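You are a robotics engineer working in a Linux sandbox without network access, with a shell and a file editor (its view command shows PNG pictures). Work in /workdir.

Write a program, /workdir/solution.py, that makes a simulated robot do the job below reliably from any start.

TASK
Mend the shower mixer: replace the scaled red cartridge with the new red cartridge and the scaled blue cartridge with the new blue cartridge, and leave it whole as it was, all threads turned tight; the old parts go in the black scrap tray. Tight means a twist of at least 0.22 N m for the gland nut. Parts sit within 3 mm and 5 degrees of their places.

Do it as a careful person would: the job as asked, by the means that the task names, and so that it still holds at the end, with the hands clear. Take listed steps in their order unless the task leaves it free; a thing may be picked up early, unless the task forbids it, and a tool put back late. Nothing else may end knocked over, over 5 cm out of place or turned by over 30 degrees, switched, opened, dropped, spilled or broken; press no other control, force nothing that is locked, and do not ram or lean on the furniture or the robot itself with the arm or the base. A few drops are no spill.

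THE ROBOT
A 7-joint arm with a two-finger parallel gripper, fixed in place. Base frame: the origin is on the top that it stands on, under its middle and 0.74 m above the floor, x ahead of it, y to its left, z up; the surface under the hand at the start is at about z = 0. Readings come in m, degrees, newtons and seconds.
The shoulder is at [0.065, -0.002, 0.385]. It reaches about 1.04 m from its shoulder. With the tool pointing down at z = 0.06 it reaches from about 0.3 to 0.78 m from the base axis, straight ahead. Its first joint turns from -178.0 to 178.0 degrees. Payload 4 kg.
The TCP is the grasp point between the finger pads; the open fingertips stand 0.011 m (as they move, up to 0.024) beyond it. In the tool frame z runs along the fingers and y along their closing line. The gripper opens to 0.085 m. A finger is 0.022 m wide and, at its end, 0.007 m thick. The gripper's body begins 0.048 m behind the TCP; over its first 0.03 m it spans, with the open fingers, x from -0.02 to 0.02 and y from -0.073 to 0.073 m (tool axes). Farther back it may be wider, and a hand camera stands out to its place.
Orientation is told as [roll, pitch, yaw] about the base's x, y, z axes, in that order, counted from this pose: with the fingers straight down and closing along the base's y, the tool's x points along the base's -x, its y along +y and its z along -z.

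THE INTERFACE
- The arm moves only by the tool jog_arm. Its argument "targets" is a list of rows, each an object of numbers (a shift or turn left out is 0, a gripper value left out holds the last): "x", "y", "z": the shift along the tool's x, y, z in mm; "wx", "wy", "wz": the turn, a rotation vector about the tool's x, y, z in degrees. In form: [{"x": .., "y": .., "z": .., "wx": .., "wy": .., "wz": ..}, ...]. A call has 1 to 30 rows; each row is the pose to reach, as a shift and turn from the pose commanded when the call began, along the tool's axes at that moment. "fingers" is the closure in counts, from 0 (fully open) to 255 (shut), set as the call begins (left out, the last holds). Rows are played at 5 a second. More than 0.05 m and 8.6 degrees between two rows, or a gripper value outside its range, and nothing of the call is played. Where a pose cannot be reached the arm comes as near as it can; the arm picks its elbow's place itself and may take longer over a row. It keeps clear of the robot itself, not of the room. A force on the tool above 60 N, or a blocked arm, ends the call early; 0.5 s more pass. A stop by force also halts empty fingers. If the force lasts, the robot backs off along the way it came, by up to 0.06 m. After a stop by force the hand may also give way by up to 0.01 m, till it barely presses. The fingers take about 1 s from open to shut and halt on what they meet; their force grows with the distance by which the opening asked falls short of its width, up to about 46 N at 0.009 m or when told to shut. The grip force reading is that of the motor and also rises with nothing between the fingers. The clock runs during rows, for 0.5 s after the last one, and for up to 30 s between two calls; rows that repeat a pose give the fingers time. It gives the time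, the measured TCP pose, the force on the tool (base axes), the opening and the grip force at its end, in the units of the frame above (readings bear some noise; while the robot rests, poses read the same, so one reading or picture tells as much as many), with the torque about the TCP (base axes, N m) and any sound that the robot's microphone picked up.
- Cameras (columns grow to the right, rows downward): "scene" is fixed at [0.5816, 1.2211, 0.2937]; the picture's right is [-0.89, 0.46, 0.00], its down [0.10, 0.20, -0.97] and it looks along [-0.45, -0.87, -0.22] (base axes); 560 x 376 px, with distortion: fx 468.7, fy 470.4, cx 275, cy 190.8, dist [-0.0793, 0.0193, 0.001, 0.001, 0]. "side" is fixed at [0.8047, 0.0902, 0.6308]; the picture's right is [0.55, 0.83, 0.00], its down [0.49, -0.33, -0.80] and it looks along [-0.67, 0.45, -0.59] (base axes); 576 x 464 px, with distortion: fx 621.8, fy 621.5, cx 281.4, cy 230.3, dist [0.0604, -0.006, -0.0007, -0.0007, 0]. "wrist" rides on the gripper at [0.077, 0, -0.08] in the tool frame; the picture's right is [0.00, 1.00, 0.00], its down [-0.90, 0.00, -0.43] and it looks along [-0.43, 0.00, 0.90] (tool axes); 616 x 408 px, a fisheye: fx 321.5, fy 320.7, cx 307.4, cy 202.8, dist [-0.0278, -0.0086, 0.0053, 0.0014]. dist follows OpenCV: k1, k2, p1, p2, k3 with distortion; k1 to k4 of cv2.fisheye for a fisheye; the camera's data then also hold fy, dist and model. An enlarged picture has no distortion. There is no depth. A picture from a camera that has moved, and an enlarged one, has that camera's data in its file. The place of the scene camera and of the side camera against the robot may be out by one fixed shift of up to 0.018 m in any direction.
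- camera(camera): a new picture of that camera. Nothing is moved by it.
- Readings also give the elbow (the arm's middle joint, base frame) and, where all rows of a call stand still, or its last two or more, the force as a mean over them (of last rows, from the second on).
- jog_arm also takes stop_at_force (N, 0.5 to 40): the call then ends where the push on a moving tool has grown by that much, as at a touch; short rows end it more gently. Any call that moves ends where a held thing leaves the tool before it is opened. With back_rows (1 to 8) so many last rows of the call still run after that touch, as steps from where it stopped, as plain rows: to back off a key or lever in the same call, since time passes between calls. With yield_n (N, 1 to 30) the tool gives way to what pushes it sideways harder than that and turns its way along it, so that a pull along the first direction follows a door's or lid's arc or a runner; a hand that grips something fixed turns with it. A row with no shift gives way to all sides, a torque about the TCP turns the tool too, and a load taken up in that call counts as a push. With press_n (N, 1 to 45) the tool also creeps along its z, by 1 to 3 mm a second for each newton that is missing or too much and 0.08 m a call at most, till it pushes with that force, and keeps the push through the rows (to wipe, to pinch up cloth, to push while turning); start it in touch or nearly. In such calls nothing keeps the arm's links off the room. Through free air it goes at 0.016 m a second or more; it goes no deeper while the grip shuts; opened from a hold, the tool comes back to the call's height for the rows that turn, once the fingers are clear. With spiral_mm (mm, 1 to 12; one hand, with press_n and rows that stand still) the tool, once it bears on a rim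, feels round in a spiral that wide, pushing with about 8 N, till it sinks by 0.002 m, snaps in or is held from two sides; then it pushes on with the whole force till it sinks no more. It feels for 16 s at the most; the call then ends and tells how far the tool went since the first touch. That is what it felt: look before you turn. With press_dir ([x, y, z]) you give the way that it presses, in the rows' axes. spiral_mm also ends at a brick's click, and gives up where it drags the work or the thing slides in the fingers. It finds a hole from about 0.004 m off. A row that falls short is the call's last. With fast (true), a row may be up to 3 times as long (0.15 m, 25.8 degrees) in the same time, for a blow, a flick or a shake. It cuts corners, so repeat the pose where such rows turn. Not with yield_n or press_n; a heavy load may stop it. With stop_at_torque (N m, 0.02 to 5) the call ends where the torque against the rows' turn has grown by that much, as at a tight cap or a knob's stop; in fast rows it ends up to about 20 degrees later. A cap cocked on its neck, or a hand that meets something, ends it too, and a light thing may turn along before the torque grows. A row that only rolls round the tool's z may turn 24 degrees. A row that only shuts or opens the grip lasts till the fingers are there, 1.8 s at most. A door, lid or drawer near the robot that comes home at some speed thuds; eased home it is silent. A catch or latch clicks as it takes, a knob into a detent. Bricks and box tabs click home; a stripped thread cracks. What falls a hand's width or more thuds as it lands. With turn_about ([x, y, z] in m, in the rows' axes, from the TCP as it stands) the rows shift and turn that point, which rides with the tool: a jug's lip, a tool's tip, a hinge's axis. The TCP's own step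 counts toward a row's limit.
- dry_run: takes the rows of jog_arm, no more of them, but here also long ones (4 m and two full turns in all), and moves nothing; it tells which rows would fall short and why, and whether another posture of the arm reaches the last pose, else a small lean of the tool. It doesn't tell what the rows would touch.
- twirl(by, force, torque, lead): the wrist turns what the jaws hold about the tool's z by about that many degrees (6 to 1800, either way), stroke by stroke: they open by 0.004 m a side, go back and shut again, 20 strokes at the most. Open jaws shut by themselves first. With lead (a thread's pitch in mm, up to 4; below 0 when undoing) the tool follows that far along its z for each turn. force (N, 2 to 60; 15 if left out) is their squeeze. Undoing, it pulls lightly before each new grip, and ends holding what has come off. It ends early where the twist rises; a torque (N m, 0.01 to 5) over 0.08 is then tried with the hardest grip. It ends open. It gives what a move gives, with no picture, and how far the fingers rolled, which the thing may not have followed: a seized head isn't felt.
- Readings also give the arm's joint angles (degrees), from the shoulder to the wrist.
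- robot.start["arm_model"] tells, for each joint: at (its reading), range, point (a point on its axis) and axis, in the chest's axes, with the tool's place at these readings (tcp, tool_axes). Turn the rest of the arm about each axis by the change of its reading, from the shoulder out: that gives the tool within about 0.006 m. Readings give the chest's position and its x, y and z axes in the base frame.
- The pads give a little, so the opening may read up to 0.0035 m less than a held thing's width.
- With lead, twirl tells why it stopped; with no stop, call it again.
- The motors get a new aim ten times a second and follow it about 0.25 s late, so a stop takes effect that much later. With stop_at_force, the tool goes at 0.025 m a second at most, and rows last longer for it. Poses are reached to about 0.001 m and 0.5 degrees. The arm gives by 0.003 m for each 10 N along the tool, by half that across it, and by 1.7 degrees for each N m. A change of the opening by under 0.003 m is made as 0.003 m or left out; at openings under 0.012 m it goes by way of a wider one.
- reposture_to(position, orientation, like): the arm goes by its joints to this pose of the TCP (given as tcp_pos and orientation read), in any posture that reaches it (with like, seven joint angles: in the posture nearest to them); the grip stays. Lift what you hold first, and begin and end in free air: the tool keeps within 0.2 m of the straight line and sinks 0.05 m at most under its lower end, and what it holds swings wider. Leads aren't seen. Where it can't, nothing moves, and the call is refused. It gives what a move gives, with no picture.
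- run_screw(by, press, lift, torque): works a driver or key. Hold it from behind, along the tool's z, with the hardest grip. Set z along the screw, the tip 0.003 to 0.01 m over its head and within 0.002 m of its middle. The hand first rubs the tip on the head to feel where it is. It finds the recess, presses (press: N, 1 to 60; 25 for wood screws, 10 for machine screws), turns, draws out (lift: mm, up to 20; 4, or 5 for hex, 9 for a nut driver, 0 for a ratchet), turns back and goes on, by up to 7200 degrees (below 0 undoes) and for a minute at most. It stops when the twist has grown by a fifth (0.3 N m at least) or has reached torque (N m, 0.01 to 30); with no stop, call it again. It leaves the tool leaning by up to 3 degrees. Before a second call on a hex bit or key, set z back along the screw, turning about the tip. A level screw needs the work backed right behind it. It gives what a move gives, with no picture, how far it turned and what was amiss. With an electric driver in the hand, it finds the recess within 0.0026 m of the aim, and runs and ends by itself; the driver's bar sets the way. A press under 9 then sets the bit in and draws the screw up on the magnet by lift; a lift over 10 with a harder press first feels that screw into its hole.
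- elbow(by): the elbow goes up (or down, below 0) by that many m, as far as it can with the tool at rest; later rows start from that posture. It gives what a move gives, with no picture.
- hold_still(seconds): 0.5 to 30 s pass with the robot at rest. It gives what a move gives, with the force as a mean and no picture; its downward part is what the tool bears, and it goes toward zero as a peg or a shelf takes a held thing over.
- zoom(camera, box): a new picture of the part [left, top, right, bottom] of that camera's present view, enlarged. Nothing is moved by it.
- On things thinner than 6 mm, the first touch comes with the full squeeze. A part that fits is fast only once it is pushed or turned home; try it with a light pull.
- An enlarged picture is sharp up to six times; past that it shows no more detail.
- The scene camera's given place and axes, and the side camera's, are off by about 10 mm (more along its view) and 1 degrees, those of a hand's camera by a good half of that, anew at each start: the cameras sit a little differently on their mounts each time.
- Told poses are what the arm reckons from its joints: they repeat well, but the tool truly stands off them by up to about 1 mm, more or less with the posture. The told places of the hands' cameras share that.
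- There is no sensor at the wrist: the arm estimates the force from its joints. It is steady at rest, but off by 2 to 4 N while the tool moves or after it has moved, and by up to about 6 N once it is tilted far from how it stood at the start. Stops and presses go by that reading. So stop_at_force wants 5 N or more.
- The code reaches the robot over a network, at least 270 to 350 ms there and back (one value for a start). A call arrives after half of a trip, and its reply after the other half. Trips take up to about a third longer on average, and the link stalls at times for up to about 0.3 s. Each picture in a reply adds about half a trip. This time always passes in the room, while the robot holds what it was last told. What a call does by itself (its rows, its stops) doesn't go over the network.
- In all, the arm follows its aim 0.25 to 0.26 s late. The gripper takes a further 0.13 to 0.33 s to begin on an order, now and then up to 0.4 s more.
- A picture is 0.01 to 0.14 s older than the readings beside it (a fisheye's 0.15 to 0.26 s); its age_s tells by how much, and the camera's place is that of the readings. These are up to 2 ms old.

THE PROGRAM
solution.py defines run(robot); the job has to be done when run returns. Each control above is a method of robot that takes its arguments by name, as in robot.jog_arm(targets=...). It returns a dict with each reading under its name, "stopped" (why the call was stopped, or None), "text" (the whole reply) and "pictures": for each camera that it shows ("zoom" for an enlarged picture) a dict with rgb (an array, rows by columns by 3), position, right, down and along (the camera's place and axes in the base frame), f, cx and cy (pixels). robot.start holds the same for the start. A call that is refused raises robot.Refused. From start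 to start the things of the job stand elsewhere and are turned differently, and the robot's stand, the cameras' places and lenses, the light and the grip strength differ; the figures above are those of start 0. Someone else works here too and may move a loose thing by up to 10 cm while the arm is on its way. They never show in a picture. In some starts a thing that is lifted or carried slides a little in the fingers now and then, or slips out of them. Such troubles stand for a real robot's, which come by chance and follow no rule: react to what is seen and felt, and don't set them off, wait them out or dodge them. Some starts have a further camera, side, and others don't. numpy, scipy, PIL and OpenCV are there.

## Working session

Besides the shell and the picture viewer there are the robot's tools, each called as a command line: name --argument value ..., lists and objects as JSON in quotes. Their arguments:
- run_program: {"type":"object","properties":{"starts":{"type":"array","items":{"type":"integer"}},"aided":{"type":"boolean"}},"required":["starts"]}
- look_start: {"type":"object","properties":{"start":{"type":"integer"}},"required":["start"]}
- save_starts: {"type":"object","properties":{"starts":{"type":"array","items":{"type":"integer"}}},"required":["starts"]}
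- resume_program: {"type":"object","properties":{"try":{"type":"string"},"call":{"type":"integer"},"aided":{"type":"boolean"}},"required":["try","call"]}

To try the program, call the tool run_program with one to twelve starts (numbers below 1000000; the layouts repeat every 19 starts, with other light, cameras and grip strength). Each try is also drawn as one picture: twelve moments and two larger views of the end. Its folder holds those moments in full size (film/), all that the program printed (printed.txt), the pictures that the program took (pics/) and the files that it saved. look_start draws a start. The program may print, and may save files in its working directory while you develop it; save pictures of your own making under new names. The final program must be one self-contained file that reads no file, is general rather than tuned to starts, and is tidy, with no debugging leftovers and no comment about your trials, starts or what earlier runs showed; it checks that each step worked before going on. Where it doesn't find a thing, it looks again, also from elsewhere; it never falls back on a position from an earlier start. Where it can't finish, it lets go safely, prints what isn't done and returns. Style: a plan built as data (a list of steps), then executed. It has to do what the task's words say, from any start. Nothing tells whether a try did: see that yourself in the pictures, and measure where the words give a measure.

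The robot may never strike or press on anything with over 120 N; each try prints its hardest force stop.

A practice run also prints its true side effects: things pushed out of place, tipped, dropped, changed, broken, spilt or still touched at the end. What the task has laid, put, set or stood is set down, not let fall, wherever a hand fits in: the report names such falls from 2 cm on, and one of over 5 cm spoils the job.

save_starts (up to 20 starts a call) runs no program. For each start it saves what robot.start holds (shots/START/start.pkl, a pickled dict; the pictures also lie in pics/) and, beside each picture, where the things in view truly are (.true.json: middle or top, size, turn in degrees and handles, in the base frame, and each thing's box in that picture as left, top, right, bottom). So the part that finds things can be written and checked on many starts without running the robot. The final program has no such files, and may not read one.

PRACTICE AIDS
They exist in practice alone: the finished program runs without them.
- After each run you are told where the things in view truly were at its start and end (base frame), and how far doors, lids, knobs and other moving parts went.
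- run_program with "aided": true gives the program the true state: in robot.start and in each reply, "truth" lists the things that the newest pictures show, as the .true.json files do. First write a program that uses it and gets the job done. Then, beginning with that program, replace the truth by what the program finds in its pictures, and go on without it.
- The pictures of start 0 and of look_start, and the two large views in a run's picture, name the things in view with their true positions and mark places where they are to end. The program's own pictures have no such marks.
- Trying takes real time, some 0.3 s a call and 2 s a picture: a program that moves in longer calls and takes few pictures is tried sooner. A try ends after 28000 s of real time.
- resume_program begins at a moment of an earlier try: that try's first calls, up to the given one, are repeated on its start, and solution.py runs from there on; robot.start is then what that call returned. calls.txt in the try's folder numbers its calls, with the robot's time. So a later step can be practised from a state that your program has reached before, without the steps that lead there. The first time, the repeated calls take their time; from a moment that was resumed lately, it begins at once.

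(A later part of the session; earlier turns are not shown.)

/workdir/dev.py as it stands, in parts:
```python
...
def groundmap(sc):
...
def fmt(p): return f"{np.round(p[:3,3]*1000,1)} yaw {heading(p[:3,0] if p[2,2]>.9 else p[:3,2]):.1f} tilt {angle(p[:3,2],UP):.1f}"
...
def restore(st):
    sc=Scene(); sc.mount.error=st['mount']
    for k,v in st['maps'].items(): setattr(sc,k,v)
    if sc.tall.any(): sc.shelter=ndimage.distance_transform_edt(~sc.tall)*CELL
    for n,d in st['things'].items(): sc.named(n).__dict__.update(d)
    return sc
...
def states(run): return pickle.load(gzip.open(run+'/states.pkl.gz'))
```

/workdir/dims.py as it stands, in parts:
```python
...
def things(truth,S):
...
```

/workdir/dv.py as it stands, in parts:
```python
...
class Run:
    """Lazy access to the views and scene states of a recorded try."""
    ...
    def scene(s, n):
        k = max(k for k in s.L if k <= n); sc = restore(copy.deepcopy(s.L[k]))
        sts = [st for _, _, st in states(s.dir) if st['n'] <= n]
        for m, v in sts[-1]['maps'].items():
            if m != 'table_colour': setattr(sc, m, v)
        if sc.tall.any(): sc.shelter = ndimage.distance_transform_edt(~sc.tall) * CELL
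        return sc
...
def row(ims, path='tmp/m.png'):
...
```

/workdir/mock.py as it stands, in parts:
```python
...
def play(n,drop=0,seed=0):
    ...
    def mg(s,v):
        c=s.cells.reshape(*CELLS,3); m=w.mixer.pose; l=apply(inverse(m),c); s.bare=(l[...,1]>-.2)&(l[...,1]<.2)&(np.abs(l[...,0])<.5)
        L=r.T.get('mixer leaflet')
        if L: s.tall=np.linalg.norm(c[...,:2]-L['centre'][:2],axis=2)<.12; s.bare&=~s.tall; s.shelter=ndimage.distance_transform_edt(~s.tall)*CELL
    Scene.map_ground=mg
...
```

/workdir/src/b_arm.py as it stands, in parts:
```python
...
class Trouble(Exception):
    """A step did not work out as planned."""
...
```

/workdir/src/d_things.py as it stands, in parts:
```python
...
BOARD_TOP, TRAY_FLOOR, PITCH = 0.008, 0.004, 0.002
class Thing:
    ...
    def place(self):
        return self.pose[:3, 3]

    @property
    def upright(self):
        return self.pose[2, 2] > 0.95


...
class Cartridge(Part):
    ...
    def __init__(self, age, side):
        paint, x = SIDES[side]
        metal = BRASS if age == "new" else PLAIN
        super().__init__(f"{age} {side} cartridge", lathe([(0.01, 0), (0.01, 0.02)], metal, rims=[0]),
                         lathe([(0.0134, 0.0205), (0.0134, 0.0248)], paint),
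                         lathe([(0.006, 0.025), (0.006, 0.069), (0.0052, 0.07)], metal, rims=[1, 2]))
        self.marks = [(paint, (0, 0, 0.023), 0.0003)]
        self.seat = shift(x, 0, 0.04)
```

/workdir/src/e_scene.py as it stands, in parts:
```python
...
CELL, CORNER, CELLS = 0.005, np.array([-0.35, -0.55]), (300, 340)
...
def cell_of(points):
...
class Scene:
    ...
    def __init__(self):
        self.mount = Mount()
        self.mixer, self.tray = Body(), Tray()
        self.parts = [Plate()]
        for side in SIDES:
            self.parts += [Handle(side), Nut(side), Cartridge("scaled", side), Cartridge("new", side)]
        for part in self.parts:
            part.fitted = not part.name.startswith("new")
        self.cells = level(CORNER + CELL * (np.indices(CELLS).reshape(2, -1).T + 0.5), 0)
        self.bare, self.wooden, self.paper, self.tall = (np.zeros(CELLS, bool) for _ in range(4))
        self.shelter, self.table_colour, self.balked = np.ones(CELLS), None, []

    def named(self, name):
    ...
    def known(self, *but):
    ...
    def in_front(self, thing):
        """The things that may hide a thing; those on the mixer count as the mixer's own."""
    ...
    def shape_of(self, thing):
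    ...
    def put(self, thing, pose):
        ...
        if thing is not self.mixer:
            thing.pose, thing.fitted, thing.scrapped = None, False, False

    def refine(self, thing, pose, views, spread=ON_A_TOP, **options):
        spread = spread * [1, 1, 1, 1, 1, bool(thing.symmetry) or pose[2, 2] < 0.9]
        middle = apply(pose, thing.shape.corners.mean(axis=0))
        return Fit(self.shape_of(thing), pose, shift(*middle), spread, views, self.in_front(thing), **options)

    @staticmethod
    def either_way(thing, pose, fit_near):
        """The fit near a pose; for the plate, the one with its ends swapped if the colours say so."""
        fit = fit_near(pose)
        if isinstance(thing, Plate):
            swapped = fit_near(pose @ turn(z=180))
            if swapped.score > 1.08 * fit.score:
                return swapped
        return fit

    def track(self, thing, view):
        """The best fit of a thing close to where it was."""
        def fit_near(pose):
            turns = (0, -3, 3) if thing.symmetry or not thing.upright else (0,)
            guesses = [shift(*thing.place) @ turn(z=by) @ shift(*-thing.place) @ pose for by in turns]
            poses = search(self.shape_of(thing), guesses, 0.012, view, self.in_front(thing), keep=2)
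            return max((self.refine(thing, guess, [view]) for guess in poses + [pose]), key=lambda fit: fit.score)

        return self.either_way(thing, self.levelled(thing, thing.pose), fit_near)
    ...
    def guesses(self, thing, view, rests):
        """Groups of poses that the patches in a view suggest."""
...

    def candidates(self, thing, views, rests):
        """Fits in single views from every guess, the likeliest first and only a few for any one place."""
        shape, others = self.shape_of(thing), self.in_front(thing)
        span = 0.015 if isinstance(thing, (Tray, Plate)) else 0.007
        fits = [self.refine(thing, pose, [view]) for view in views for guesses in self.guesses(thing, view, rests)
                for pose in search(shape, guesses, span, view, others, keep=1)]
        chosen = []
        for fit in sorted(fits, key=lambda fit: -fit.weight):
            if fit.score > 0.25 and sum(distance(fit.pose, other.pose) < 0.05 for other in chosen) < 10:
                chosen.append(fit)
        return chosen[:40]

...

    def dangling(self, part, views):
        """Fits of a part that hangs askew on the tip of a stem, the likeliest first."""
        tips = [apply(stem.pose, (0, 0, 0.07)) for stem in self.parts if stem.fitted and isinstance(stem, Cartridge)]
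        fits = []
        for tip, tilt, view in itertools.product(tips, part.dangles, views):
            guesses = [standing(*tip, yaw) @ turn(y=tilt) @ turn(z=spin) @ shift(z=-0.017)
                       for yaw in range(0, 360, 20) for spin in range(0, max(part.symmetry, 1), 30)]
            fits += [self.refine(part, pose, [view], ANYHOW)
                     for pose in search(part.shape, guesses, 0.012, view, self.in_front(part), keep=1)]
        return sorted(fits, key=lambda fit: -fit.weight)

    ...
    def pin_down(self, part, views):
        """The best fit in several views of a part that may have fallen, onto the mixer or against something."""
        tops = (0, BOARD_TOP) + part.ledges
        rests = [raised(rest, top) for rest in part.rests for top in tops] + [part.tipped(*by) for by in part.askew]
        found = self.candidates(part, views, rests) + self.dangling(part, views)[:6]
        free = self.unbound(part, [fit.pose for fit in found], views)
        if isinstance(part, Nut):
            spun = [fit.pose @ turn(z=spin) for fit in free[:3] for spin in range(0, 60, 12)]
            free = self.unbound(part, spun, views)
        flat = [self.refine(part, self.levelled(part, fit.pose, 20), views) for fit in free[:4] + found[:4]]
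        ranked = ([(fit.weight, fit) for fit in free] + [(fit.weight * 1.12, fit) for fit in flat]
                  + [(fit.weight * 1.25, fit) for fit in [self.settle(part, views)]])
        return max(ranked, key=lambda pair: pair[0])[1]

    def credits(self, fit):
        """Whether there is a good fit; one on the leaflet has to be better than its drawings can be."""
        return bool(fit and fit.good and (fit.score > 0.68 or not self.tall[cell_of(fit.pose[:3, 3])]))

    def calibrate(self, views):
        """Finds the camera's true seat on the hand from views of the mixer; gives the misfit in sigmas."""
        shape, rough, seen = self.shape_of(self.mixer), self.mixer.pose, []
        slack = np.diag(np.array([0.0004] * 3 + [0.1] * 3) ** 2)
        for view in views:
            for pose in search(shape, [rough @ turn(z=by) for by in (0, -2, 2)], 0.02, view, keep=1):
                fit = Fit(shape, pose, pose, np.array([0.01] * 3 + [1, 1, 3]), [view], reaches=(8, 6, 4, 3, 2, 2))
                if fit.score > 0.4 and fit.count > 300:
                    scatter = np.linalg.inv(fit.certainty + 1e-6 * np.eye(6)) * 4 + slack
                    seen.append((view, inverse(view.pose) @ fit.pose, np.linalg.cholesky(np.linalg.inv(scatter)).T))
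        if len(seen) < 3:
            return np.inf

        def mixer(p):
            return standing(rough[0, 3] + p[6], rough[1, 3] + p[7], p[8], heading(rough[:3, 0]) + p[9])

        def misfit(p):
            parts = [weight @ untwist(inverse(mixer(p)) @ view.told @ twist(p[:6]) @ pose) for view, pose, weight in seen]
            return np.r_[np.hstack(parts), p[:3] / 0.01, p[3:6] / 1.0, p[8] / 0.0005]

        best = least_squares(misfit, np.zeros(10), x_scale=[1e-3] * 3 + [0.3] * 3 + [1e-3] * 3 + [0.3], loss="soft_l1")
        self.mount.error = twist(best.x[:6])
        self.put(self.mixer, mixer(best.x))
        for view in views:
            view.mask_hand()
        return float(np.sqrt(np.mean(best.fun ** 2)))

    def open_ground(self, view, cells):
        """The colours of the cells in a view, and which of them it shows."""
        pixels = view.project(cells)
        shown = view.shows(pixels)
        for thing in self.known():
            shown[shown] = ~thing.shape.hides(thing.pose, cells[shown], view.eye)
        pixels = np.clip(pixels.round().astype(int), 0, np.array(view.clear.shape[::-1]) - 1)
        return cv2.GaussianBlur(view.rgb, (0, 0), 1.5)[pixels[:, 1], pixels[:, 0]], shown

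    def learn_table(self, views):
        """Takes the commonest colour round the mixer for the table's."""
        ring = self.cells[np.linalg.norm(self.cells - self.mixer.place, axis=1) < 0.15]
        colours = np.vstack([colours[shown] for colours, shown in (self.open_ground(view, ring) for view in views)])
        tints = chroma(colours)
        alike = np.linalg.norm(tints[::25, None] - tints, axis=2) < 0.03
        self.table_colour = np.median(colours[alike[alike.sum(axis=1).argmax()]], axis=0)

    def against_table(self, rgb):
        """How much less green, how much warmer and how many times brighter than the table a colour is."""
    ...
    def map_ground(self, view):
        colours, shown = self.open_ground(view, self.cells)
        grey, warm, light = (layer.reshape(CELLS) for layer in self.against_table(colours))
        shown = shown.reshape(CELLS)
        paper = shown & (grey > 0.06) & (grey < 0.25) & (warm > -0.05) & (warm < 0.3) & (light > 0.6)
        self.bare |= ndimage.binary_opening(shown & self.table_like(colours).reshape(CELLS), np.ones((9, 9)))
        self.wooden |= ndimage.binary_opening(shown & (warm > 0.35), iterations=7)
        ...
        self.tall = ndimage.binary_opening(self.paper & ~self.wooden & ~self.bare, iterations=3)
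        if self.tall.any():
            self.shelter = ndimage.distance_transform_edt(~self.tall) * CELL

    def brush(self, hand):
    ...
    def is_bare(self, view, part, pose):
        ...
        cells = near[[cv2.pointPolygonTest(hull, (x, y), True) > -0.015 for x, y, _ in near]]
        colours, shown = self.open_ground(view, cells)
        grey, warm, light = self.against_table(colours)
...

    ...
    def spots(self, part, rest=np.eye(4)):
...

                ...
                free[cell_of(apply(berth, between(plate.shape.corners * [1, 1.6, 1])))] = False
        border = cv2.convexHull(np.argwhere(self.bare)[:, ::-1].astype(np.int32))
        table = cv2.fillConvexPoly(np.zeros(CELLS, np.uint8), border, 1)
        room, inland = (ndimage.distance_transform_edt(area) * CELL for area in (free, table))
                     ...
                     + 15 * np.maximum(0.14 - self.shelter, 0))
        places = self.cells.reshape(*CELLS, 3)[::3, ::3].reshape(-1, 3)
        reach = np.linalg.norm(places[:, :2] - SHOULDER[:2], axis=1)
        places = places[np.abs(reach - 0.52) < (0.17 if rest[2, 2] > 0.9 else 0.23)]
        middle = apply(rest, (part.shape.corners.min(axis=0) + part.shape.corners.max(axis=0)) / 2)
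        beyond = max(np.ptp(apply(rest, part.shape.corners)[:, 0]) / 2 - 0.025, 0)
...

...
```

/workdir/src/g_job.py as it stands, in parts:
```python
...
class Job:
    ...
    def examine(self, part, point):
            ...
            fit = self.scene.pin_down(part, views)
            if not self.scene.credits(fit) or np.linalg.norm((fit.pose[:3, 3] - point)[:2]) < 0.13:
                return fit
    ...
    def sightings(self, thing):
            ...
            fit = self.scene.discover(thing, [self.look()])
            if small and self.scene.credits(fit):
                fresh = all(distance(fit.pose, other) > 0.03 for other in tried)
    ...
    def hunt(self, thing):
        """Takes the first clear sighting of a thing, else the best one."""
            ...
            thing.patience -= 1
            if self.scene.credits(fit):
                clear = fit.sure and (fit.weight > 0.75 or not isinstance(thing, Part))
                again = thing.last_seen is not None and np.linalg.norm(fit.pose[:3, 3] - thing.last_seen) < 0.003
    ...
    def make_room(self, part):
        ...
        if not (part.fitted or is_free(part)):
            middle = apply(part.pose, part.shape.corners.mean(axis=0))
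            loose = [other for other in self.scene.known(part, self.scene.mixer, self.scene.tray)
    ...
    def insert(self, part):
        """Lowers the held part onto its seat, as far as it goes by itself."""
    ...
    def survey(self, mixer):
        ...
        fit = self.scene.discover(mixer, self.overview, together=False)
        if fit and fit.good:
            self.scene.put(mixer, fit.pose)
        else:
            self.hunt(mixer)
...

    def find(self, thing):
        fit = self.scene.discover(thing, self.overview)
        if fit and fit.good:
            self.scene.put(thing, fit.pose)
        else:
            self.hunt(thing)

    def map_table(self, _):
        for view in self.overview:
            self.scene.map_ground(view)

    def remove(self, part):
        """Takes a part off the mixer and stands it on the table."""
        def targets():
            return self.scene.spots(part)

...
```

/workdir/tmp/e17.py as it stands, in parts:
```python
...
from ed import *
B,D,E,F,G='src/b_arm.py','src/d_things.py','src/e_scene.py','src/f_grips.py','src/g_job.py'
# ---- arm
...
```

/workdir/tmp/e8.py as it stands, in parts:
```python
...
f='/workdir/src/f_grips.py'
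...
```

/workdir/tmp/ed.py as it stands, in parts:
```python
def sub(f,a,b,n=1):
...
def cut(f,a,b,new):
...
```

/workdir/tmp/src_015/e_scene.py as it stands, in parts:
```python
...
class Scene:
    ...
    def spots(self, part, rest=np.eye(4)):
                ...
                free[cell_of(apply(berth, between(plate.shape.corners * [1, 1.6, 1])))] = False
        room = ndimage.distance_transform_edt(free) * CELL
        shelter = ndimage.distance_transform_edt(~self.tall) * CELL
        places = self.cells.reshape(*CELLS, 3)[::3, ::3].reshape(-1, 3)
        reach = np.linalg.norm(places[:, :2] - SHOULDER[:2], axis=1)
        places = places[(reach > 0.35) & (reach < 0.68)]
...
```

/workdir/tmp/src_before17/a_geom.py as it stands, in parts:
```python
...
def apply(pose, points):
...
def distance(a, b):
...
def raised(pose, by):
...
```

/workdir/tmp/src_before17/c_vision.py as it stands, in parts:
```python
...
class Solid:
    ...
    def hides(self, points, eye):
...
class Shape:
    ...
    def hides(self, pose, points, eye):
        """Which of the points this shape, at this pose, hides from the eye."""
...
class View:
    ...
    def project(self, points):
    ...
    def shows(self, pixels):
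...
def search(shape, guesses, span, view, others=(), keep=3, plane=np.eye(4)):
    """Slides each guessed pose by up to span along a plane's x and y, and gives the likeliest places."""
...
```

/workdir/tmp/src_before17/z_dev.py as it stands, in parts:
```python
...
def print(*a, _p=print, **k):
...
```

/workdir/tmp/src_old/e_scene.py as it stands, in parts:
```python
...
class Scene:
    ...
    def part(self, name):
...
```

```bash
cd /workdir; cat > tmp/e18.py <<'EOF'
import sys; sys.path.insert(0,'tmp')
from ed import *
B,D,E,F,G='src/b_arm.py','src/d_things.py','src/e_scene.py','src/f_grips.py','src/g_job.py'
sub(D,'''        return self.pose[:3, 3]

''','''        return self.pose[:3, 3]

    def middle(self, pose):
        return apply(pose, (self.shape.corners.min(axis=0) + self.shape.corners.max(axis=0)) / 2)

''')
sub(D,'''        self.marks = [(paint, (0, 0, 0.023), 0.0003)]
''','''        self.marks, self.new = [(paint, (0, 0, 0.023), 0.0003)], age == "new"
''')
sub(E,'self.shelter, self.table_colour, self.balked = np.ones(CELLS), None, []','''self.inland, self.shelter = np.ones(CELLS), np.ones(CELLS)
        self.table_colour, self.balked = None, []''')
cut(E,'    def credits(self, fit):','    def calibrate(','')
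cut(E,'    def candidates(self, thing, views, rests):','    def dangling(','''    def doubtful(self, thing, pose):
        """Whether a pose lies off the table or on the leaflet, whose drawings look much like the parts."""
        cell = cell_of(thing.middle(pose))
        return self.tall[cell] or self.inland[cell] == 0

    def has_its_metal(self, cartridge, pose, views):
        """Whether the stem at this pose is brass for a new cartridge, or chalky for a scaled one."""
        stem, warmths = apply(pose, np.linspace((0, 0, 0.034), (0, 0, 0.069), 15)), []
        for view in views:
            colours, shown = self.colours_at(view, stem, self.in_front(cartridge), 0.5)
            if shown.sum() >= 5:
                warmths.append(np.median(self.against_table(colours[shown])[1]))
        return bool(warmths) and (max(warmths) > 0.45 if cartridge.new else np.median(warmths) < 0.6)

    def credits(self, thing, fit, views):
        """Whether a fit is good and shows this very thing, not a drawing or a part that looks like it."""
        if not fit.good or fit.score < 0.68 and self.doubtful(thing, fit.pose):
            return False
        twins = [other for other in self.known(thing) if type(other) is type(thing)]
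        if any(np.linalg.norm(other.middle(other.pose) - thing.middle(fit.pose)) < 0.01 for other in twins):
            return False
        return not isinstance(thing, Cartridge) or self.has_its_metal(thing, fit.pose, views)

    def candidates(self, thing, views, rests):
        """Fits in single views from every guess, the likeliest first and only a few for any one place."""
        shape, others = self.shape_of(thing), self.in_front(thing)
        span = 0.015 if isinstance(thing, (Tray, Plate)) else 0.007
        fits = [self.refine(thing, pose, [view]) for view in views for guesses in self.guesses(thing, view, rests)
                for pose in search(shape, guesses, span, view, others, keep=1)]
        chosen = []
        for fit in sorted(fits, key=lambda fit: -fit.weight):
            least = 0.6 if self.doubtful(thing, fit.pose) else 0.25
            if fit.score > least and sum(distance(fit.pose, other.pose) < 0.05 for other in chosen) < 10:
                chosen.append(fit)
        return chosen[:40]

    def discover(self, thing, views, together=True):
        """The best fit of a thing that rests on the table or the board anywhere in the views, or None."""
        tops = (0, BOARD_TOP) if isinstance(thing, Part) else (0,)
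        fits = self.candidates(thing, views, [raised(rest, top) for rest in thing.rests for top in tops])
        if together and len(views) > 1:
            fits = [self.refine(thing, fit.pose, views) for fit in fits]
        return next((fit for fit in sorted(fits, key=lambda fit: -fit.weight) if self.credits(thing, fit, views)), None)

''')
sub(E,'''        return max(ranked, key=lambda pair: pair[0])[1]
''','''        ranked.sort(key=lambda pair: -pair[0])
        return next((fit for _, fit in ranked if self.credits(part, fit, views)), None)
''')
sub(E,'''onto the mixer or against something."""''','''even onto the mixer; or None."""''')
cut(E,'    def open_ground(self, view, cells):','    def learn_table(','''    @staticmethod
    def colours_at(view, points, things, blur=1.5):
        """The colours of some points in a view, and which of them it shows past the things."""
        pixels = view.project(points)
        shown = view.shows(pixels)
        for thing in things:
            shown[shown] = ~thing.shape.hides(thing.pose, points[shown], view.eye)
        pixels = np.clip(pixels.round().astype(int), 0, np.array(view.clear.shape[::-1]) - 1)
        return cv2.GaussianBlur(view.rgb, (0, 0), blur)[pixels[:, 1], pixels[:, 0]], shown

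''')
sub(E,'''        colours = np.vstack([colours[shown] for colours, shown in (self.open_ground(view, ring) for view in views)])
''','''        seen = [self.colours_at(view, ring, self.known()) for view in views]
        colours = np.vstack([colours[shown] for colours, shown in seen])
''')
sub(E,'self.open_ground(view, self.cells)','self.colours_at(view, self.cells, self.known())')
sub(E,'self.open_ground(view, cells)','self.colours_at(view, cells, self.known())')
sub(E,'''        if self.tall.any():
            self.shelter = ndimage.distance_transform_edt(~self.tall) * CELL
''','''
    def measure_ground(self):
        """Works out for each cell how far it lies from the table's edge and from the leaflet."""
        border = cv2.convexHull(np.argwhere(self.bare)[:, ::-1].astype(np.int32))
        self.inland = ndimage.distance_transform_edt(cv2.fillConvexPoly(np.zeros(CELLS, np.uint8), border, 1)) * CELL
        if self.tall.any():
            self.shelter = ndimage.distance_transform_edt(~self.tall) * CELL
''')
cut(E,'        border = cv2.convexHull(np.argwhere(self.bare)[:, ::-1].astype(np.int32))\n        table =','        places = self.cells.reshape','''        room = ndimage.distance_transform_edt(free) * CELL
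        drawbacks = (30 * np.maximum(0.07 - room, 0) + 10 * np.maximum(0.12 - self.inland, 0)
                     + 15 * np.maximum(0.14 - self.shelter, 0))
''')
sub(E,'middle = apply(rest, (part.shape.corners.min(axis=0) + part.shape.corners.max(axis=0)) / 2)','middle = part.middle(rest)')
sub(G,'middle = apply(part.pose, part.shape.corners.mean(axis=0))','middle = part.middle(part.pose)')
sub(G,'if not self.scene.credits(fit) or np.linalg','if not fit or np.linalg')
sub(G,'if small and self.scene.credits(fit):','if fit and small:')
sub(G,'            if self.scene.credits(fit):\n','            if fit:\n')
sub(G,'''        if fit and fit.good:
            self.scene.put(mixer, fit.pose)''','''        if fit:
            self.scene.put(mixer, fit.pose)''')
cut(G,'    def find(self, thing):','    def remove(self, part):','''    def find(self, thing):
        fit = self.scene.discover(thing, self.overview)
        if fit:
            self.scene.put(thing, fit.pose)
        if not (fit and fit.sure):
            self.hunt(thing)

    def map_table(self, _):
        for view in self.overview:
            self.scene.map_ground(view)
        if not self.scene.bare.any():
            raise Trouble("no bare table is in sight")
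        self.scene.measure_ground()

''')
sub('dev.py','if sc.tall.any(): sc.shelter=ndimage.distance_transform_edt(~sc.tall)*CELL','if sc.bare.any(): sc.measure_ground()')
sub('dv.py','if sc.tall.any(): sc.shelter = ndimage.distance_transform_edt(~sc.tall) * CELL','if sc.bare.any(): sc.measure_ground()')
sub('mock.py','; s.shelter=ndimage.distance_transform_edt(~s.tall)*CELL','')
EOF
python3 tmp/e18.py; ./build.sh; cat tmp/s1.py
cat > tmp/f2.py <<'EOF'
import sys,re; sys.path.insert(0,'.')
from dv import *
for run in sorted(glob.glob('runs/01[567]_*'),reverse=True)[int(sys.argv[1])::2]:
    r=Run(run); S=states(r.dir); st=[s for a,n,s in S if n=='new red cartridge'][0]; sc=restore(st)
    later=restore([s for a,n,s in S if a=='remove'][0])
    vs=[r.view(n,sc.mount) for n in r.L if n<=st['n']]; o=run[-3:]
    for c in ('red','blue'):
        p=sc.named(f'new {c} cartridge'); f=sc.discover(p,vs)
        o+=f" | {c} "+(f"s{f.score:.2f} w{f.weight:.2f} d{distance(f.pose,later.named(p.name).pose)*1000:.0f} inland{sc.inland[cell_of(f.pose[:3,3])]:.2f}" if f else 'NONE')
        if f: p.pose=f.pose
    print(o,flush=True)
EOF
(timeout 550 python3 -u tmp/f2.py 0 > tmp/c1a.txt 2>&1 & timeout 550 python3 -u tmp/f2.py 1 > tmp/c1b.txt 2>&1; wait); cat tmp/c1a.txt tmp/c1b.txt | cut -c1-220
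```

```text
1977 solution.py
import sys; sys.path.insert(0,'.')
from dv import *
for name in sys.argv[1:]:
    r=Run(name); ns=sorted(r.L)[:7]; sc=Scene(); vs=[r.view(n,sc.mount) for n in ns]
    t0=time.time()
    f=sc.discover(sc.mixer,vs[:4],together=False); sc.put(sc.mixer,f.pose); s0=f.score
    sc.calibrate(vs); c=sc.calibrate(vs); sc.learn_table(vs)
    T=[t for v in vs for t in v.truth]
    def err(key,pose,z):
        t=tr(T,key); return np.round((apply(pose,(0,0,z))-np.array(t.get('centre',t.get('top'))))*1000,1)[:2] if t else None
    out=[name,f'mixer {s0:.2f} cal {c:.2f}',err('shower',sc.mixer.pose,0.03)]
    f=sc.discover(sc.tray,vs); sc.put(sc.tray,f.pose); out+=[f'tray {f.score:.2f}',err('tray',f.pose,0)]
    for k in ('new red cartridge','new blue cartridge'):
        p=sc.named(k); f=sc.discover(p,vs); sc.put(p,f.pose); out+=[f'{k[4:8]} {f.score:.2f} n{f.count}',err(k,f.pose,.035)]
    print(*out,round(time.time()-t0),flush=True)
427 | red s0.76 w1.07 d0 inland0.12 | blue s0.81 w1.02 d0 inland0.08
425 | red s0.77 w1.39 d0 inland0.16 | blue s0.80 w2.53 d0 inland0.21
418 | red NONE | blue s0.82 w2.35 d0 inland0.24
415 | red s0.80 w3.02 d0 inland0.22 | blue s0.85 w2.74 d0 inland0.09
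410 | red s0.84 w2.16 d0 inland0.10 | blue s0.75 w1.25 d0 inland0.09
405 | red s0.75 w0.67 d0 inland0.14 | blue s0.77 w1.43 d0 inland0.12
316 | red s0.85 w1.95 d0 inland0.15 | blue s0.81 w0.98 d0 inland0.10
312 | red s0.86 w1.78 d0 inland0.22 | blue s0.81 w1.82 d0 inland0.19
309 | red s0.78 w0.96 d0 inland0.12 | blue s0.75 w1.21 d0 inland0.09
305 | red s0.80 w1.39 d0 inland0.19 | blue s0.73 w1.92 d0 inland0.25
303 | red s0.72 w1.21 d0 inland0.10 | blue s0.78 w1.91 d0 inland0.07
301 | red s0.57 w0.81 d332 inland0.23 | blue s0.48 w0.62 d351 inland0.22
207 | red s0.76 w1.66 d0 inland0.21 | blue s0.75 w1.33 d0 inland0.20
205 | red s0.84 w1.96 d0 inland0.23 | blue s0.81 w1.13 d0 inland0.18
202 | red s0.87 w2.39 d0 inland0.15 | blue s0.82 w1.31 d0 inland0.10
198 | red s0.77 w1.61 d0 inland0.22 | blue s0.72 w1.55 d0 inland0.19
194 | red s0.78 w1.49 d0 inland0.10 | blue s0.76 w1.79 d0 inland0.10
192 | red s0.80 w2.45 d0 inland0.16 | blue s0.80 w2.99 d0 inland0.23
426 | red s0.81 w1.51 d0 inland0.23 | blue s0.78 w1.83 d0 inland0.18
421 | red s0.87 w2.23 d0 inland0.18 | blue s0.74 w1.68 d0 inland0.08
417 | red s0.68 w1.08 d0 inland0.10 | blue s0.74 w1.76 d0 inland0.07
412 | red s0.63 w0.58 d546 inland0.16 | blue s0.79 w1.48 d0 inland0.07
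409 | red s0.83 w1.01 d0 inland0.12 | blue s0.81 w1.88 d0 inland0.20
404 | red s0.75 w0.90 d0 inland0.12 | blue s0.75 w1.66 d0 inland0.08
314 | red s0.84 w1.62 d0 inland0.12 | blue s0.85 w2.20 d0 inland0.20
310 | red s0.75 w0.78 d0 inland0.14 | blue s0.78 w1.44 d0 inland0.12
306 | red s0.83 w2.56 d0 inland0.15 | blue s0.80 w3.02 d0 inland0.23
304 | red s0.85 w1.85 d0 inland0.21 | blue s0.83 w2.16 d0 inland0.24
302 | red s0.83 w1.84 d0 inland0.20 | blue s0.84 w1.60 d0 inland0.19
300 | red s0.85 w2.19 d0 inland0.23 | blue s0.77 w0.95 d0 inland0.18
206 | red s0.77 w2.81 d0 inland0.22 | blue s0.79 w2.43 d0 inland0.09
204 | red s0.80 w2.11 d0 inland0.10 | blue s0.80 w1.77 d0 inland0.21
199 | red s0.80 w1.57 d0 inland0.12 | blue s0.84 w1.27 d0 inland0.08
197 | red s0.79 w1.87 d0 inland0.16 | blue s0.77 w2.31 d0 inland0.22
193 | red s0.83 w1.97 d0 inland0.18 | blue s0.68 w1.47 d854 inland0.08
190 | red s0.84 w1.81 d0 inland0.21 | blue s0.83 w2.21 d0 inland0.24
```

```bash
cd /workdir; cat > tmp/f1.py <<'EOF'
import sys; sys.path.insert(0,'.')
from dv import *
ims=[]
for run,c in [a.split(':') for a in sys.argv[1:]]:
    r=Run(run); S=states(r.dir); st=[s for a,n,s in S if n=='new red cartridge'][0]; sc=restore(st)
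    ns=[n for n in r.L if n<=st['n']]; vs=[r.view(n,sc.mount) for n in ns]; p=sc.named(f'new {c} cartridge')
    print(run,c,[t['centre'] for v in vs for t in v.truth if t['name']==p.name][:1],[l.strip()[:110] for l in open(r.dir+'/log.txt') if 'discover' in l and p.name in l][:1])
    fits=sc.candidates(p,vs,[raised(rest,top) for rest in p.rests for top in (0,BOARD_TOP)])
    out=[(sc.refine(p,f.pose,vs),f) for f in fits]
    for g,f in sorted(out,key=lambda x:-x[0].weight)[:5]: print(f'   s{g.score:.2f} w{g.weight:.2f} n{g.count} | s{f.score:.2f} w{f.weight:.2f}',fmt(g.pose),'doubt',sc.doubtful(p,g.pose),'metal',sc.has_its_metal(p,g.pose,vs))
    im=groundmap(sc); ims.append(row([im]+[cv2.resize(v.rgb[:,:,::-1].astype(np.uint8),None,fx=.62,fy=.62) for v in vs[:4]],None))
cv2.imwrite('tmp/m.png',np.vstack(ims))
EOF
python3 -u tmp/f1.py 017_start418:red 016_start301:red 015_start193:blue
```

```text
017_start418 red [] ['discover #16 new red cartridge: s0.60 w0.88 n292 [293.5, 158.1, 7.6] y-0.0 t0.0   cpu11']
   s0.60 w0.88 n292 | s0.81 w0.46 [293.5 158.1   7.6] yaw -0.0 tilt 0.0 doubt False metal False
   s0.60 w0.86 n292 | s0.55 w0.25 [293.5 158.2   7.6] yaw -0.0 tilt 0.0 doubt False metal False
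   s0.60 w0.86 n292 | s0.51 w0.19 [293.5 158.1   7.6] yaw 0.0 tilt 0.0 doubt False metal False
   s0.39 w0.50 n529 | s0.69 w0.26 [-71.2 713.5  17.5] yaw -163.2 tilt 99.5 doubt True metal False
   s0.41 w0.47 n491 | s0.69 w0.39 [287.9 171.3  25.4] yaw -66.2 tilt 99.5 doubt False metal True
016_start301 red [[0.637, 0.434, 0.043]] ['discover #19 new red cartridge: s0.80 w3.15 n874 [636.5, 432.4, 7.8] y0.0 t0.0  err [-0.5, -1.6, -0.2] cpu9']
   s0.57 w0.81 n474 | s0.79 w0.49 [772.5 130.2  -0.9] yaw -0.0 tilt 0.0 doubt False metal True
   s0.50 w0.61 n472 | s0.78 w0.48 [769.3 125.9  -0. ] yaw -0.0 tilt 0.0 doubt False metal True
   s0.49 w0.57 n474 | s0.84 w0.54 [777.  119.3  -0.1] yaw -0.0 tilt 0.0 doubt False metal True
   s0.45 w0.51 n472 | s0.84 w0.54 [772.7 123.3   8.5] yaw -0.0 tilt 0.0 doubt False metal True
   s0.45 w0.45 n474 | s0.79 w0.49 [762.7 140.2   8.2] yaw -0.0 tilt 0.0 doubt False metal True
015_start193 blue [[0.461, 0.323, 0.011]] ['discover #16 new blue cartridge: s0.72 n90 [378.7, -534.1, 25.3] y-14.8 t99.5  err [-49.0, -866.0, 8.5] cpu10']
   s0.68 w1.47 n524 | s0.77 w0.47 [427.9 318.6  17.4] yaw 7.3 tilt 99.5 doubt False metal True
   s0.68 w1.46 n524 | s0.77 w0.47 [427.9 318.6  17.5] yaw 7.4 tilt 99.5 doubt False metal True
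   s0.50 w0.75 n517 | s0.76 w0.46 [428.  321.6  25.1] yaw 7.4 tilt 99.5 doubt False metal True
   s0.72 w0.39 n90 | s0.74 w0.44 [ 378.7 -534.1   25.3] yaw -14.8 tilt 99.5 doubt True metal False
   s0.70 w0.39 n91 | s0.74 w0.44 [ 374.5 -542.9   17.3] yaw -15.6 tilt 99.5 doubt True metal False
```

View /workdir/tmp/m.png

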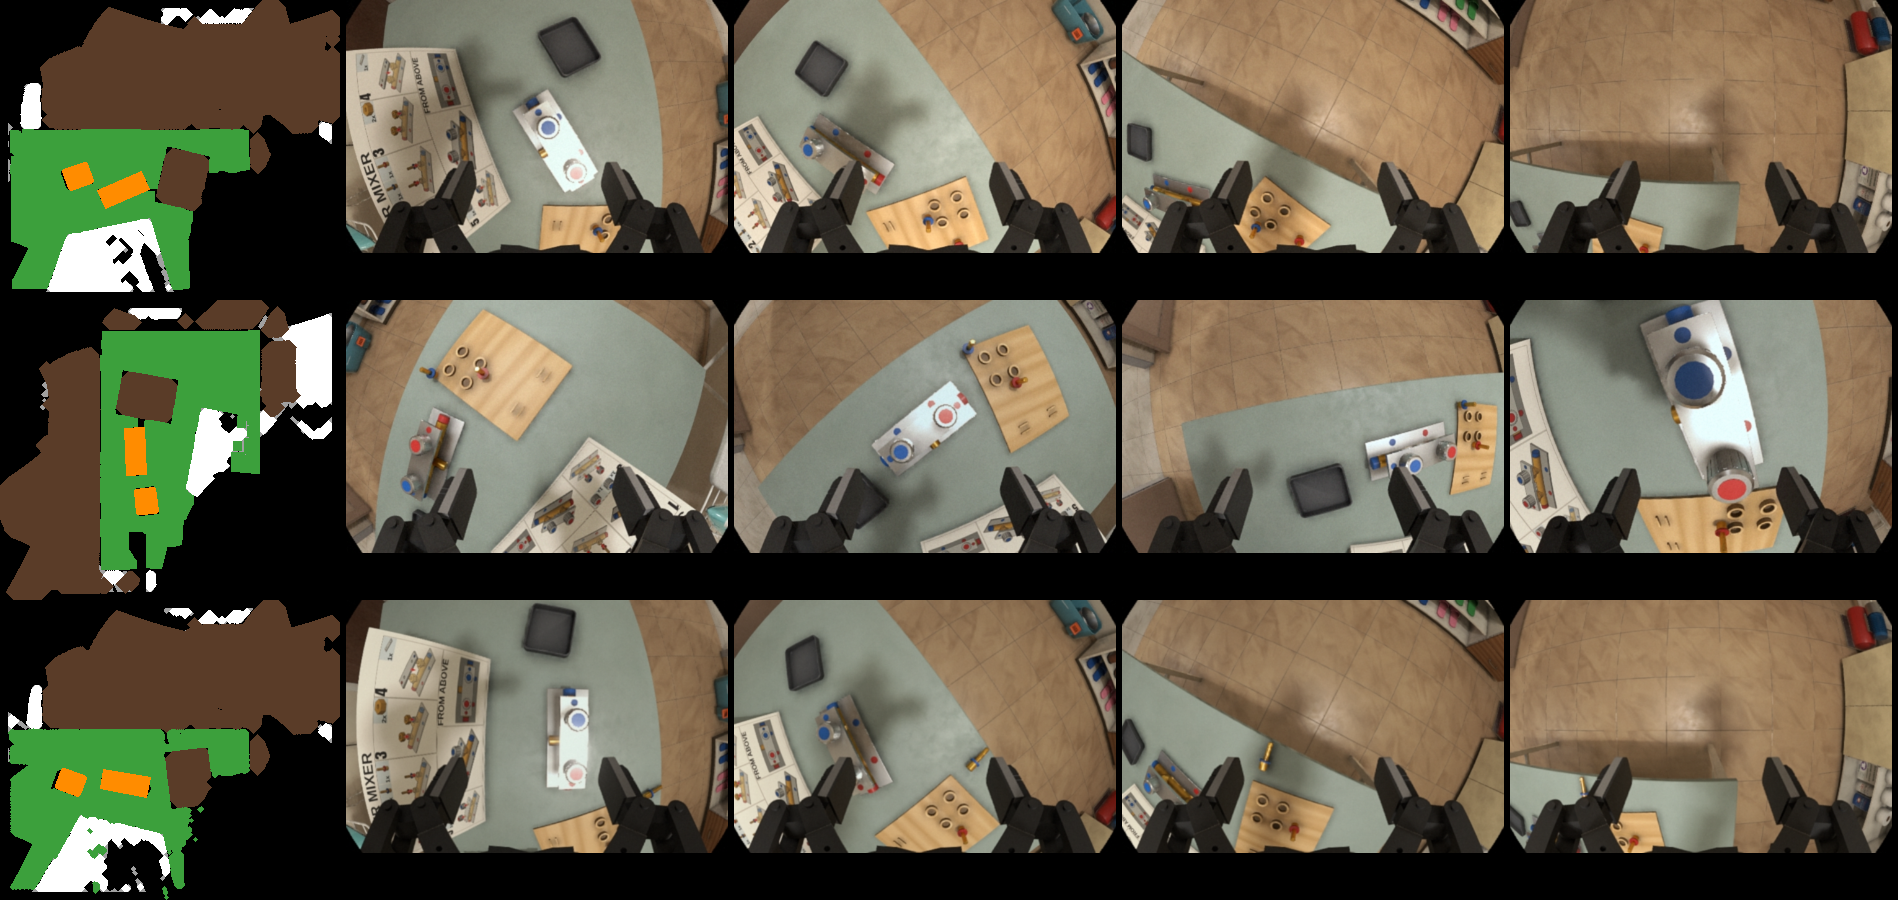

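```bash
cd /workdir; head -22 runs/016_start301/log.txt | cut -c1-170; ls runs/016_start301/pics | wc -l;  ls runs/016_start301/pics | head -12; cat rec.py
```

```text
== survey mixer #0 t0.0 real0
  look #4 t6.5 p[630.0, 0.0, 360.0] roll0 lean22
  look #6 t9.8 p[568.0, 259.0, 359.0] roll-0 lean22
  look #8 t13.0 p[395.0, 461.0, 360.0] roll-0 lean22
  look #10 t16.3 p[159.0, 560.0, 360.0] roll-0 lean22
    discover #10 mixer: s0.82 w0.52 n879 [393.8, 465.5, 1.1] y-177.1 t0.1  err [0.9, -7.4, 1.1] cpu2
  look #13 t25.4 p[394.0, 466.0, 170.0] roll110 lean0
  look #16 t30.9 p[394.0, 466.0, 170.0] roll0 lean0
  look #19 t37.1 p[394.0, 465.0, 170.0] roll-110 lean0
    calibrate 0.5126017085141074 [-4.92, -0.9, 2.15, 0.54, 0.03, 0.23] [392.9, 471.9, 0.0] y-177.4 t0.0
    calibrate 0.5094648377678409 [-4.91, -0.89, 2.14, 0.54, 0.03, 0.24] [392.9, 471.9, 0.0] y-177.4 t0.0
== find scrap tray #19 t37.1 real123
    discover #19 scrap tray: s0.68 w1.41 n348 [144.5, 419.2, -0.7] y6.3 t0.0  err [-5.5, -1.8, -0.7] cpu3
== map_table mixer #19 t37.1 real128
== find new red cartridge #19 t37.1 real129
    discover #19 new red cartridge: s0.80 w3.15 n874 [636.5, 432.4, 7.8] y0.0 t0.0  err [-0.5, -1.6, -0.2] cpu9
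== find new blue cartridge #19 t37.1 real148
    discover #19 new blue cartridge: s0.84 w2.68 n796 [584.9, 562.2, 7.4] y0.0 t0.0  err [-0.2, -0.8, -0.6] cpu7
== remove red handle #19 t37.1 real161
  look #21 t62.9 p[442.0, 474.0, 168.0] roll-64 lean0
    track #21 mixer: s0.79 w0.49 n811 [392.6, 471.9, 0.1] y-177.4 t0.1 d[-0.3, -0.0, 0.1] r[-0.1, 0.1, -0.0] err [-0.4, -1.0, 0.1] cpu0
    settle #21 red handle: s0.73 w0.43 n220 [442.7, 474.3, 83.1] y-177.4 t0.1 d[0.0, 0.0, 0.0] r[-0.0, 0.0, -0.0] err [-0.3, -0.7, 0.1] cpu0
2322
000_scene.json
000_scene.png
000_side.json
000_side.png
000_wrist.json
000_wrist.png
005_wrist.json
005_wrist.png
007_wrist.json
007_wrist.png
010_wrist.json
010_wrist.png
import pickle,glob,os,cv2,numpy as np
def load(d):
    out=[]
    with open(d+'/rec.pkl','rb') as f:
        while True:
            try: out.append(pickle.load(f))
            except EOFError: break
    files=sorted(glob.glob(d+'/pics/*.png'),key=lambda f:int(os.path.basename(f).split('_')[0]))
    need=sum(len(r[2]['pictures']) for r in out[1:])
    rest=[f for f in files if not os.path.basename(f).startswith('000_')]
    rest=rest[len(rest)-need:]; i=0
    for k,(n,kw,r,t) in enumerate(out):
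        for c,p in r['pictures'].items():
            if k==0: p['file']=d+f'/pics/000_{c}.png'
            else: p['file']=rest[i]; i+=1
    return out
def fill(r):
    for p in r['pictures'].values():
        if p['rgb'] is None and os.path.exists(p['file']): p['rgb']=cv2.imread(p['file'])[:,:,::-1].copy()
    return r
```

```bash
cd /workdir; echo 421; sed -n '/== scrap scaled red/,/== fit new red/p;/== fit red handle/,/== fit blue handle/p' runs/017_start421/log.txt | cut -c1-175; echo 425; sed -n '/== fit cover plate/,/== fit red handle/p' runs/017_start425/log.txt | cut -c1-175
```

```text
421
== scrap scaled red cartridge #89 t254.1 real1313
  look #91 t257.9 p[224.0, 476.0, 171.0] roll-78 lean20
    track #91 mixer: s0.83 w0.53 n810 [233.2, 525.9, 0.0] y79.8 t0.2 d[-0.0, 0.4, -0.5] r[0.0, 0.1, 0.1]  cpu0
    settle #91 scaled red cartridge: s0.73 w0.43 n138 [224.9, 476.3, 39.9] y79.8 t0.2 d[0.5, -0.2, 0.0] r[0.0, -0.0, -0.0]  cpu0
  feel #92 [225.0, 476.1, 101.9] -> False p[225.1, 476.1, 101.0] roll-78 lean20.0 F[1.8, 0.6, 2.1] Tz-0.07 gap0.0275
  feel #94 [225.0, 476.1, 206.1] -> False p[225.4, 476.3, 206.3] roll-78 lean20.0 F[-0.4, 0.9, -1.9] Tz-0.04 gap0.0121
    heard thud
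!! scrap scaled red cartridge: the load slipped
  feel #96 [233.0, 771.6, 205.4] -> False p[232.9, 771.6, 205.5] roll-20 lean20.0 F[1.4, -0.2, 0.9] Tz0.0 gap0.0
  look #99 t278.8 p[224.0, 731.0, 196.0] roll-110 lean12
  look #102 t284.3 p[223.0, 731.0, 195.0] roll-0 lean12
  look #105 t290.1 p[223.0, 730.0, 196.0] roll110 lean12
    settle #105 scaled red cartridge: s0.00 w0.00 n0 [224.5, 475.6, 39.9] y79.8 t0.0   cpu0
    pin_down #105 scaled red cartridge: s0.77 w1.41 n440 [220.7, 679.8, 11.1] y-114.7 t82.4   cpu12
  EXAMINED scaled red cartridge s0.77 w1.41 n440 [220.7, 679.8, 11.1] y-114.7 t82.4 []
  look #108 t309.2 p[201.0, 644.0, 174.0] roll-15 lean10
    track #108 scaled red cartridge: s0.77 w0.47 n140 [219.5, 680.2, 10.9] y-112.6 t82.4 d[-1.2, 0.4, -0.2] r[0.0, -0.0, 2.0]  cpu0
  feel #110 [201.6, 644.2, 31.5] -> False p[201.6, 644.5, 31.2] roll-14 lean10.1 F[2.7, 0.7, 2.8] Tz0.13 gap0.0281
  feel #112 [201.6, 644.2, 175.9] -> False p[201.5, 643.9, 176.0] roll-14 lean10.1 F[1.3, 0.5, -0.1] Tz-0.07 gap0.0116
  look #114 t328.4 p[256.0, 780.0, 171.0] roll-8 lean19
    in_hand #114 scaled red cartridge: s0.64 w0.32 n89 [272.7, 821.8, 162.3] y-110.7 t98.6 d[0.8, 0.0, -0.7] r[-0.8, 0.2, -0.0]  cpu0
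    track #114 scrap tray: s0.86 w0.52 n85 [246.0, 806.1, 0.0] y72.2 t0.0 d[5.3, 10.4, 0.6] r[0.0, 0.0, 2.9]  cpu0
  feel #117 [261.4, 791.1, 21.8] -> True p[261.0, 791.4, 31.2] roll-4 lean20.3 F[0.2, 1.7, 1.9] Tz0.05 gap0.0116
  look #121 t344.8 p[261.0, 790.0, 171.0] roll-4 lean20
    track #121 scrap tray: s0.97 w0.67 n120 [246.8, 809.1, -0.1] y72.3 t0.0 d[0.8, 3.0, -0.1] r[-0.0, -0.0, 0.1]  cpu0
    track #121 scaled red cartridge: s0.84 w0.54 n152 [273.7, 833.9, 21.2] y-108.1 t99.5 d[-2.1, 0.7, -0.1] r[0.0, -0.0, -0.3]  cpu0
== fit new red cartridge #121 t344.8 real1572
== fit red handle #345 t971.4 real4003
  look #347 t975.1 p[133.0, 352.0, 168.0] roll12 lean0
    track #347 red handle: s0.84 w0.54 n218 [132.1, 353.0, 0.3] y90.0 t0.0 d[-1.4, 1.0, -0.1] r[-0.0, 0.0, -0.0]  cpu0
  feel #348 [132.1, 353.0, 27.3] -> False p[132.4, 353.3, 27.3] roll12 lean0.2 F[0.6, 0.4, 2.8] Tz-0.04 gap0.058
!! fit red handle: the fingers missed the red handle
  feel #351 [132.1, 353.0, 168.5] -> False p[132.4, 353.1, 168.8] roll12 lean0.2 F[1.3, 1.4, 3.9] Tz-0.05 gap0.0
  look #353 t994.2 p[132.0, 353.0, 169.0] roll-19 lean0
    track #353 red handle: s0.08 w-0.10 n216 [137.7, 363.6, -0.0] y90.0 t0.0 d[5.5, 10.6, -0.3] r[0.0, -0.0, -0.0]  cpu0
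  look #355 t997.4 p[134.0, 363.0, 200.0] roll-110 lean0
  look #357 t1000.7 p[134.0, 363.0, 200.0] roll0 lean0
  look #360 t1006.7 p[134.0, 362.0, 200.0] roll110 lean0
    settle #360 red handle: s0.14 w-0.24 n313 [224.1, 474.2, 107.3] y79.9 t0.1   cpu0
    pin_down #360 red handle: s0.82 w1.57 n654 [203.5, 366.9, 0.7] y0.0 t0.0   cpu26
  EXAMINED red handle s0.82 w1.57 n654 [203.5, 366.9, 0.7] y0.0 t0.0 []
  look #363 t1040.3 p[203.0, 367.0, 168.0] roll-144 lean0
    track #363 red handle: s0.80 w0.50 n218 [203.8, 366.7, 0.3] y0.0 t0.0 d[0.3, -0.2, -0.3] r[0.0, -0.0, -0.0]  cpu0
  feel #364 [203.8, 366.7, 27.3] -> False p[203.6, 366.3, 27.2] roll-144 lean0.0 F[1.3, 1.1, 3.2] Tz0.11 gap0.0585
  feel #366 [203.8, 366.7, 171.9] -> False p[203.9, 367.2, 171.8] roll-144 lean0.1 F[2.4, 2.0, 2.6] Tz0.0 gap0.0408
  look #368 t1058.8 p[195.0, 473.0, 171.0] roll-69 lean0
    track #368 mixer: s0.82 w0.52 n634 [232.8, 525.5, 0.1] y79.9 t0.1 d[-0.0, 0.2, -0.4] r[-0.0, 0.1, -0.0]  cpu0
    in_hand #369 red handle: s0.84 w0.54 n125 [195.9, 473.7, 144.6] y79.8 t0.4 d[1.4, 0.7, 0.1] r[0.1, 0.1, 0.0]  cpu0
  feel #371 [223.0, 475.5, 140.8] -> False p[222.9, 475.9, 140.7] roll-66 lean0.4 F[3.4, 3.5, 1.4] Tz0.15 gap0.0408
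  feel #372 [223.0, 475.5, 102.8] -> True p[223.2, 475.1, 111.2] roll-66 lean0.0 F[1.6, 0.1, 4.5] Tz0.2 gap0.0408
    heard snap
  pressed 0.5
  look #383 t1079.5 p[223.0, 476.0, 168.0] roll-66 lean0
    track #383 mixer: s0.83 w0.53 n725 [232.9, 525.3, 0.3] y79.9 t0.2 d[0.1, -0.1, 0.2] r[0.1, -0.0, 0.0]  cpu0
    settle #383 red handle: s0.78 w0.48 n218 [224.3, 475.7, 83.2] y79.9 t0.2 d[0.1, -0.1, 0.0] r[0.0, -0.0, -0.0]  cpu0
== fit blue handle #383 t1079.5 real4392
425
== fit cover plate #264 t768.5 real3351
  look #266 t772.7 p[222.0, 459.0, 168.0] roll5 lean0
    track #266 cover plate: s0.94 w0.64 n252 [222.3, 458.0, -0.1] y75.3 t0.0 d[0.2, 0.2, -0.2] r[0.0, -0.0, -0.0]  cpu0
  feel #268 [222.3, 458.0, 21.9] -> False p[221.8, 458.9, 24.7] roll5 lean0.4 F[-1.1, -2.7, 8.2] Tz0.15 gap0.0732
!! fit cover plate: something is in the way of the cover plate
  feel #270 [222.3, 458.0, 168.5] -> False p[222.3, 458.2, 168.3] roll5 lean0.3 F[0.1, 0.3, -1.2] Tz-0.03 gap0.0725
  look #272 t791.3 p[228.0, 478.0, 168.0] roll4 lean0
    track #272 cover plate: s0.19 w-0.10 n270 [222.7, 460.3, 0.0] y74.5 t0.0 d[0.4, 2.3, 0.1] r[-0.0, 0.0, -0.8]  cpu0
  look #275 t798.3 p[222.0, 459.0, 250.0] roll110 lean0
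  look #278 t804.4 p[223.0, 458.0, 250.0] roll0 lean0
  look #281 t810.4 p[222.0, 458.0, 250.0] roll-110 lean0
    settle #281 cover plate: s0.28 w-0.06 n728 [337.2, 411.9, 70.3] y74.6 t0.1   cpu0
    pin_down #281 cover plate: s0.90 w1.81 n860 [177.2, 505.8, -0.8] y74.7 t0.0   cpu32
  EXAMINED cover plate s0.90 w1.81 n860 [177.2, 505.8, -0.8] y74.7 t0.0 []
  look #283 t844.5 p[177.0, 505.0, 168.0] roll-2 lean0
    track #283 cover plate: s0.96 w0.66 n252 [177.2, 506.2, 0.2] y74.7 t0.0 d[0.0, 0.4, 1.1] r[0.0, -0.0, -0.0]  cpu0
  feel #285 [177.2, 506.2, 22.3] -> False p[177.0, 506.5, 22.5] roll-2 lean0.2 F[-1.2, -0.7, 0.6] Tz0.09 gap0.0725
  feel #287 [177.2, 506.2, 168.5] -> False p[177.4, 506.4, 168.3] roll-2 lean0.2 F[-0.6, -1.0, 1.1] Tz0.02 gap0.0559
  look #289 t865.2 p[406.0, 393.0, 168.0] roll26 lean0
    track #289 mixer: s0.83 w0.53 n393 [337.2, 411.3, -0.1] y75.1 t0.1 d[-0.6, 0.3, 0.5] r[0.1, 0.2, -0.2]  cpu0
    in_hand #289 cover plate: s0.89 w0.59 n230 [406.0, 392.7, 146.5] y75.2 t0.4 d[0.5, -0.2, 0.5] r[-0.1, -0.0, 0.1]  cpu0
  feel #291 [336.9, 411.6, 135.7] -> False p[336.5, 411.9, 135.9] roll19 lean0.4 F[-0.5, 1.7, 1.3] Tz0.14 gap0.0559
  feel #292 [336.9, 411.6, 85.7] -> True p[337.1, 412.3, 93.4] roll19 lean0.3 F[-0.3, 1.9, 3.3] Tz0.05 gap0.0559
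  look #296 t880.0 p[337.0, 412.0, 168.0] roll19 lean0
    track #296 mixer: s0.78 w0.48 n618 [337.5, 411.9, 0.3] y75.1 t0.1 d[0.3, 0.6, 0.4] r[-0.1, 0.0, -0.0]  cpu0
    settle #296 cover plate: s0.84 w0.54 n221 [337.6, 412.0, 71.4] y75.0 t0.1 d[-0.0, 0.1, 0.1] r[-0.0, 0.0, -0.1]  cpu0
== fit red handle #296 t880.0 real3662
```

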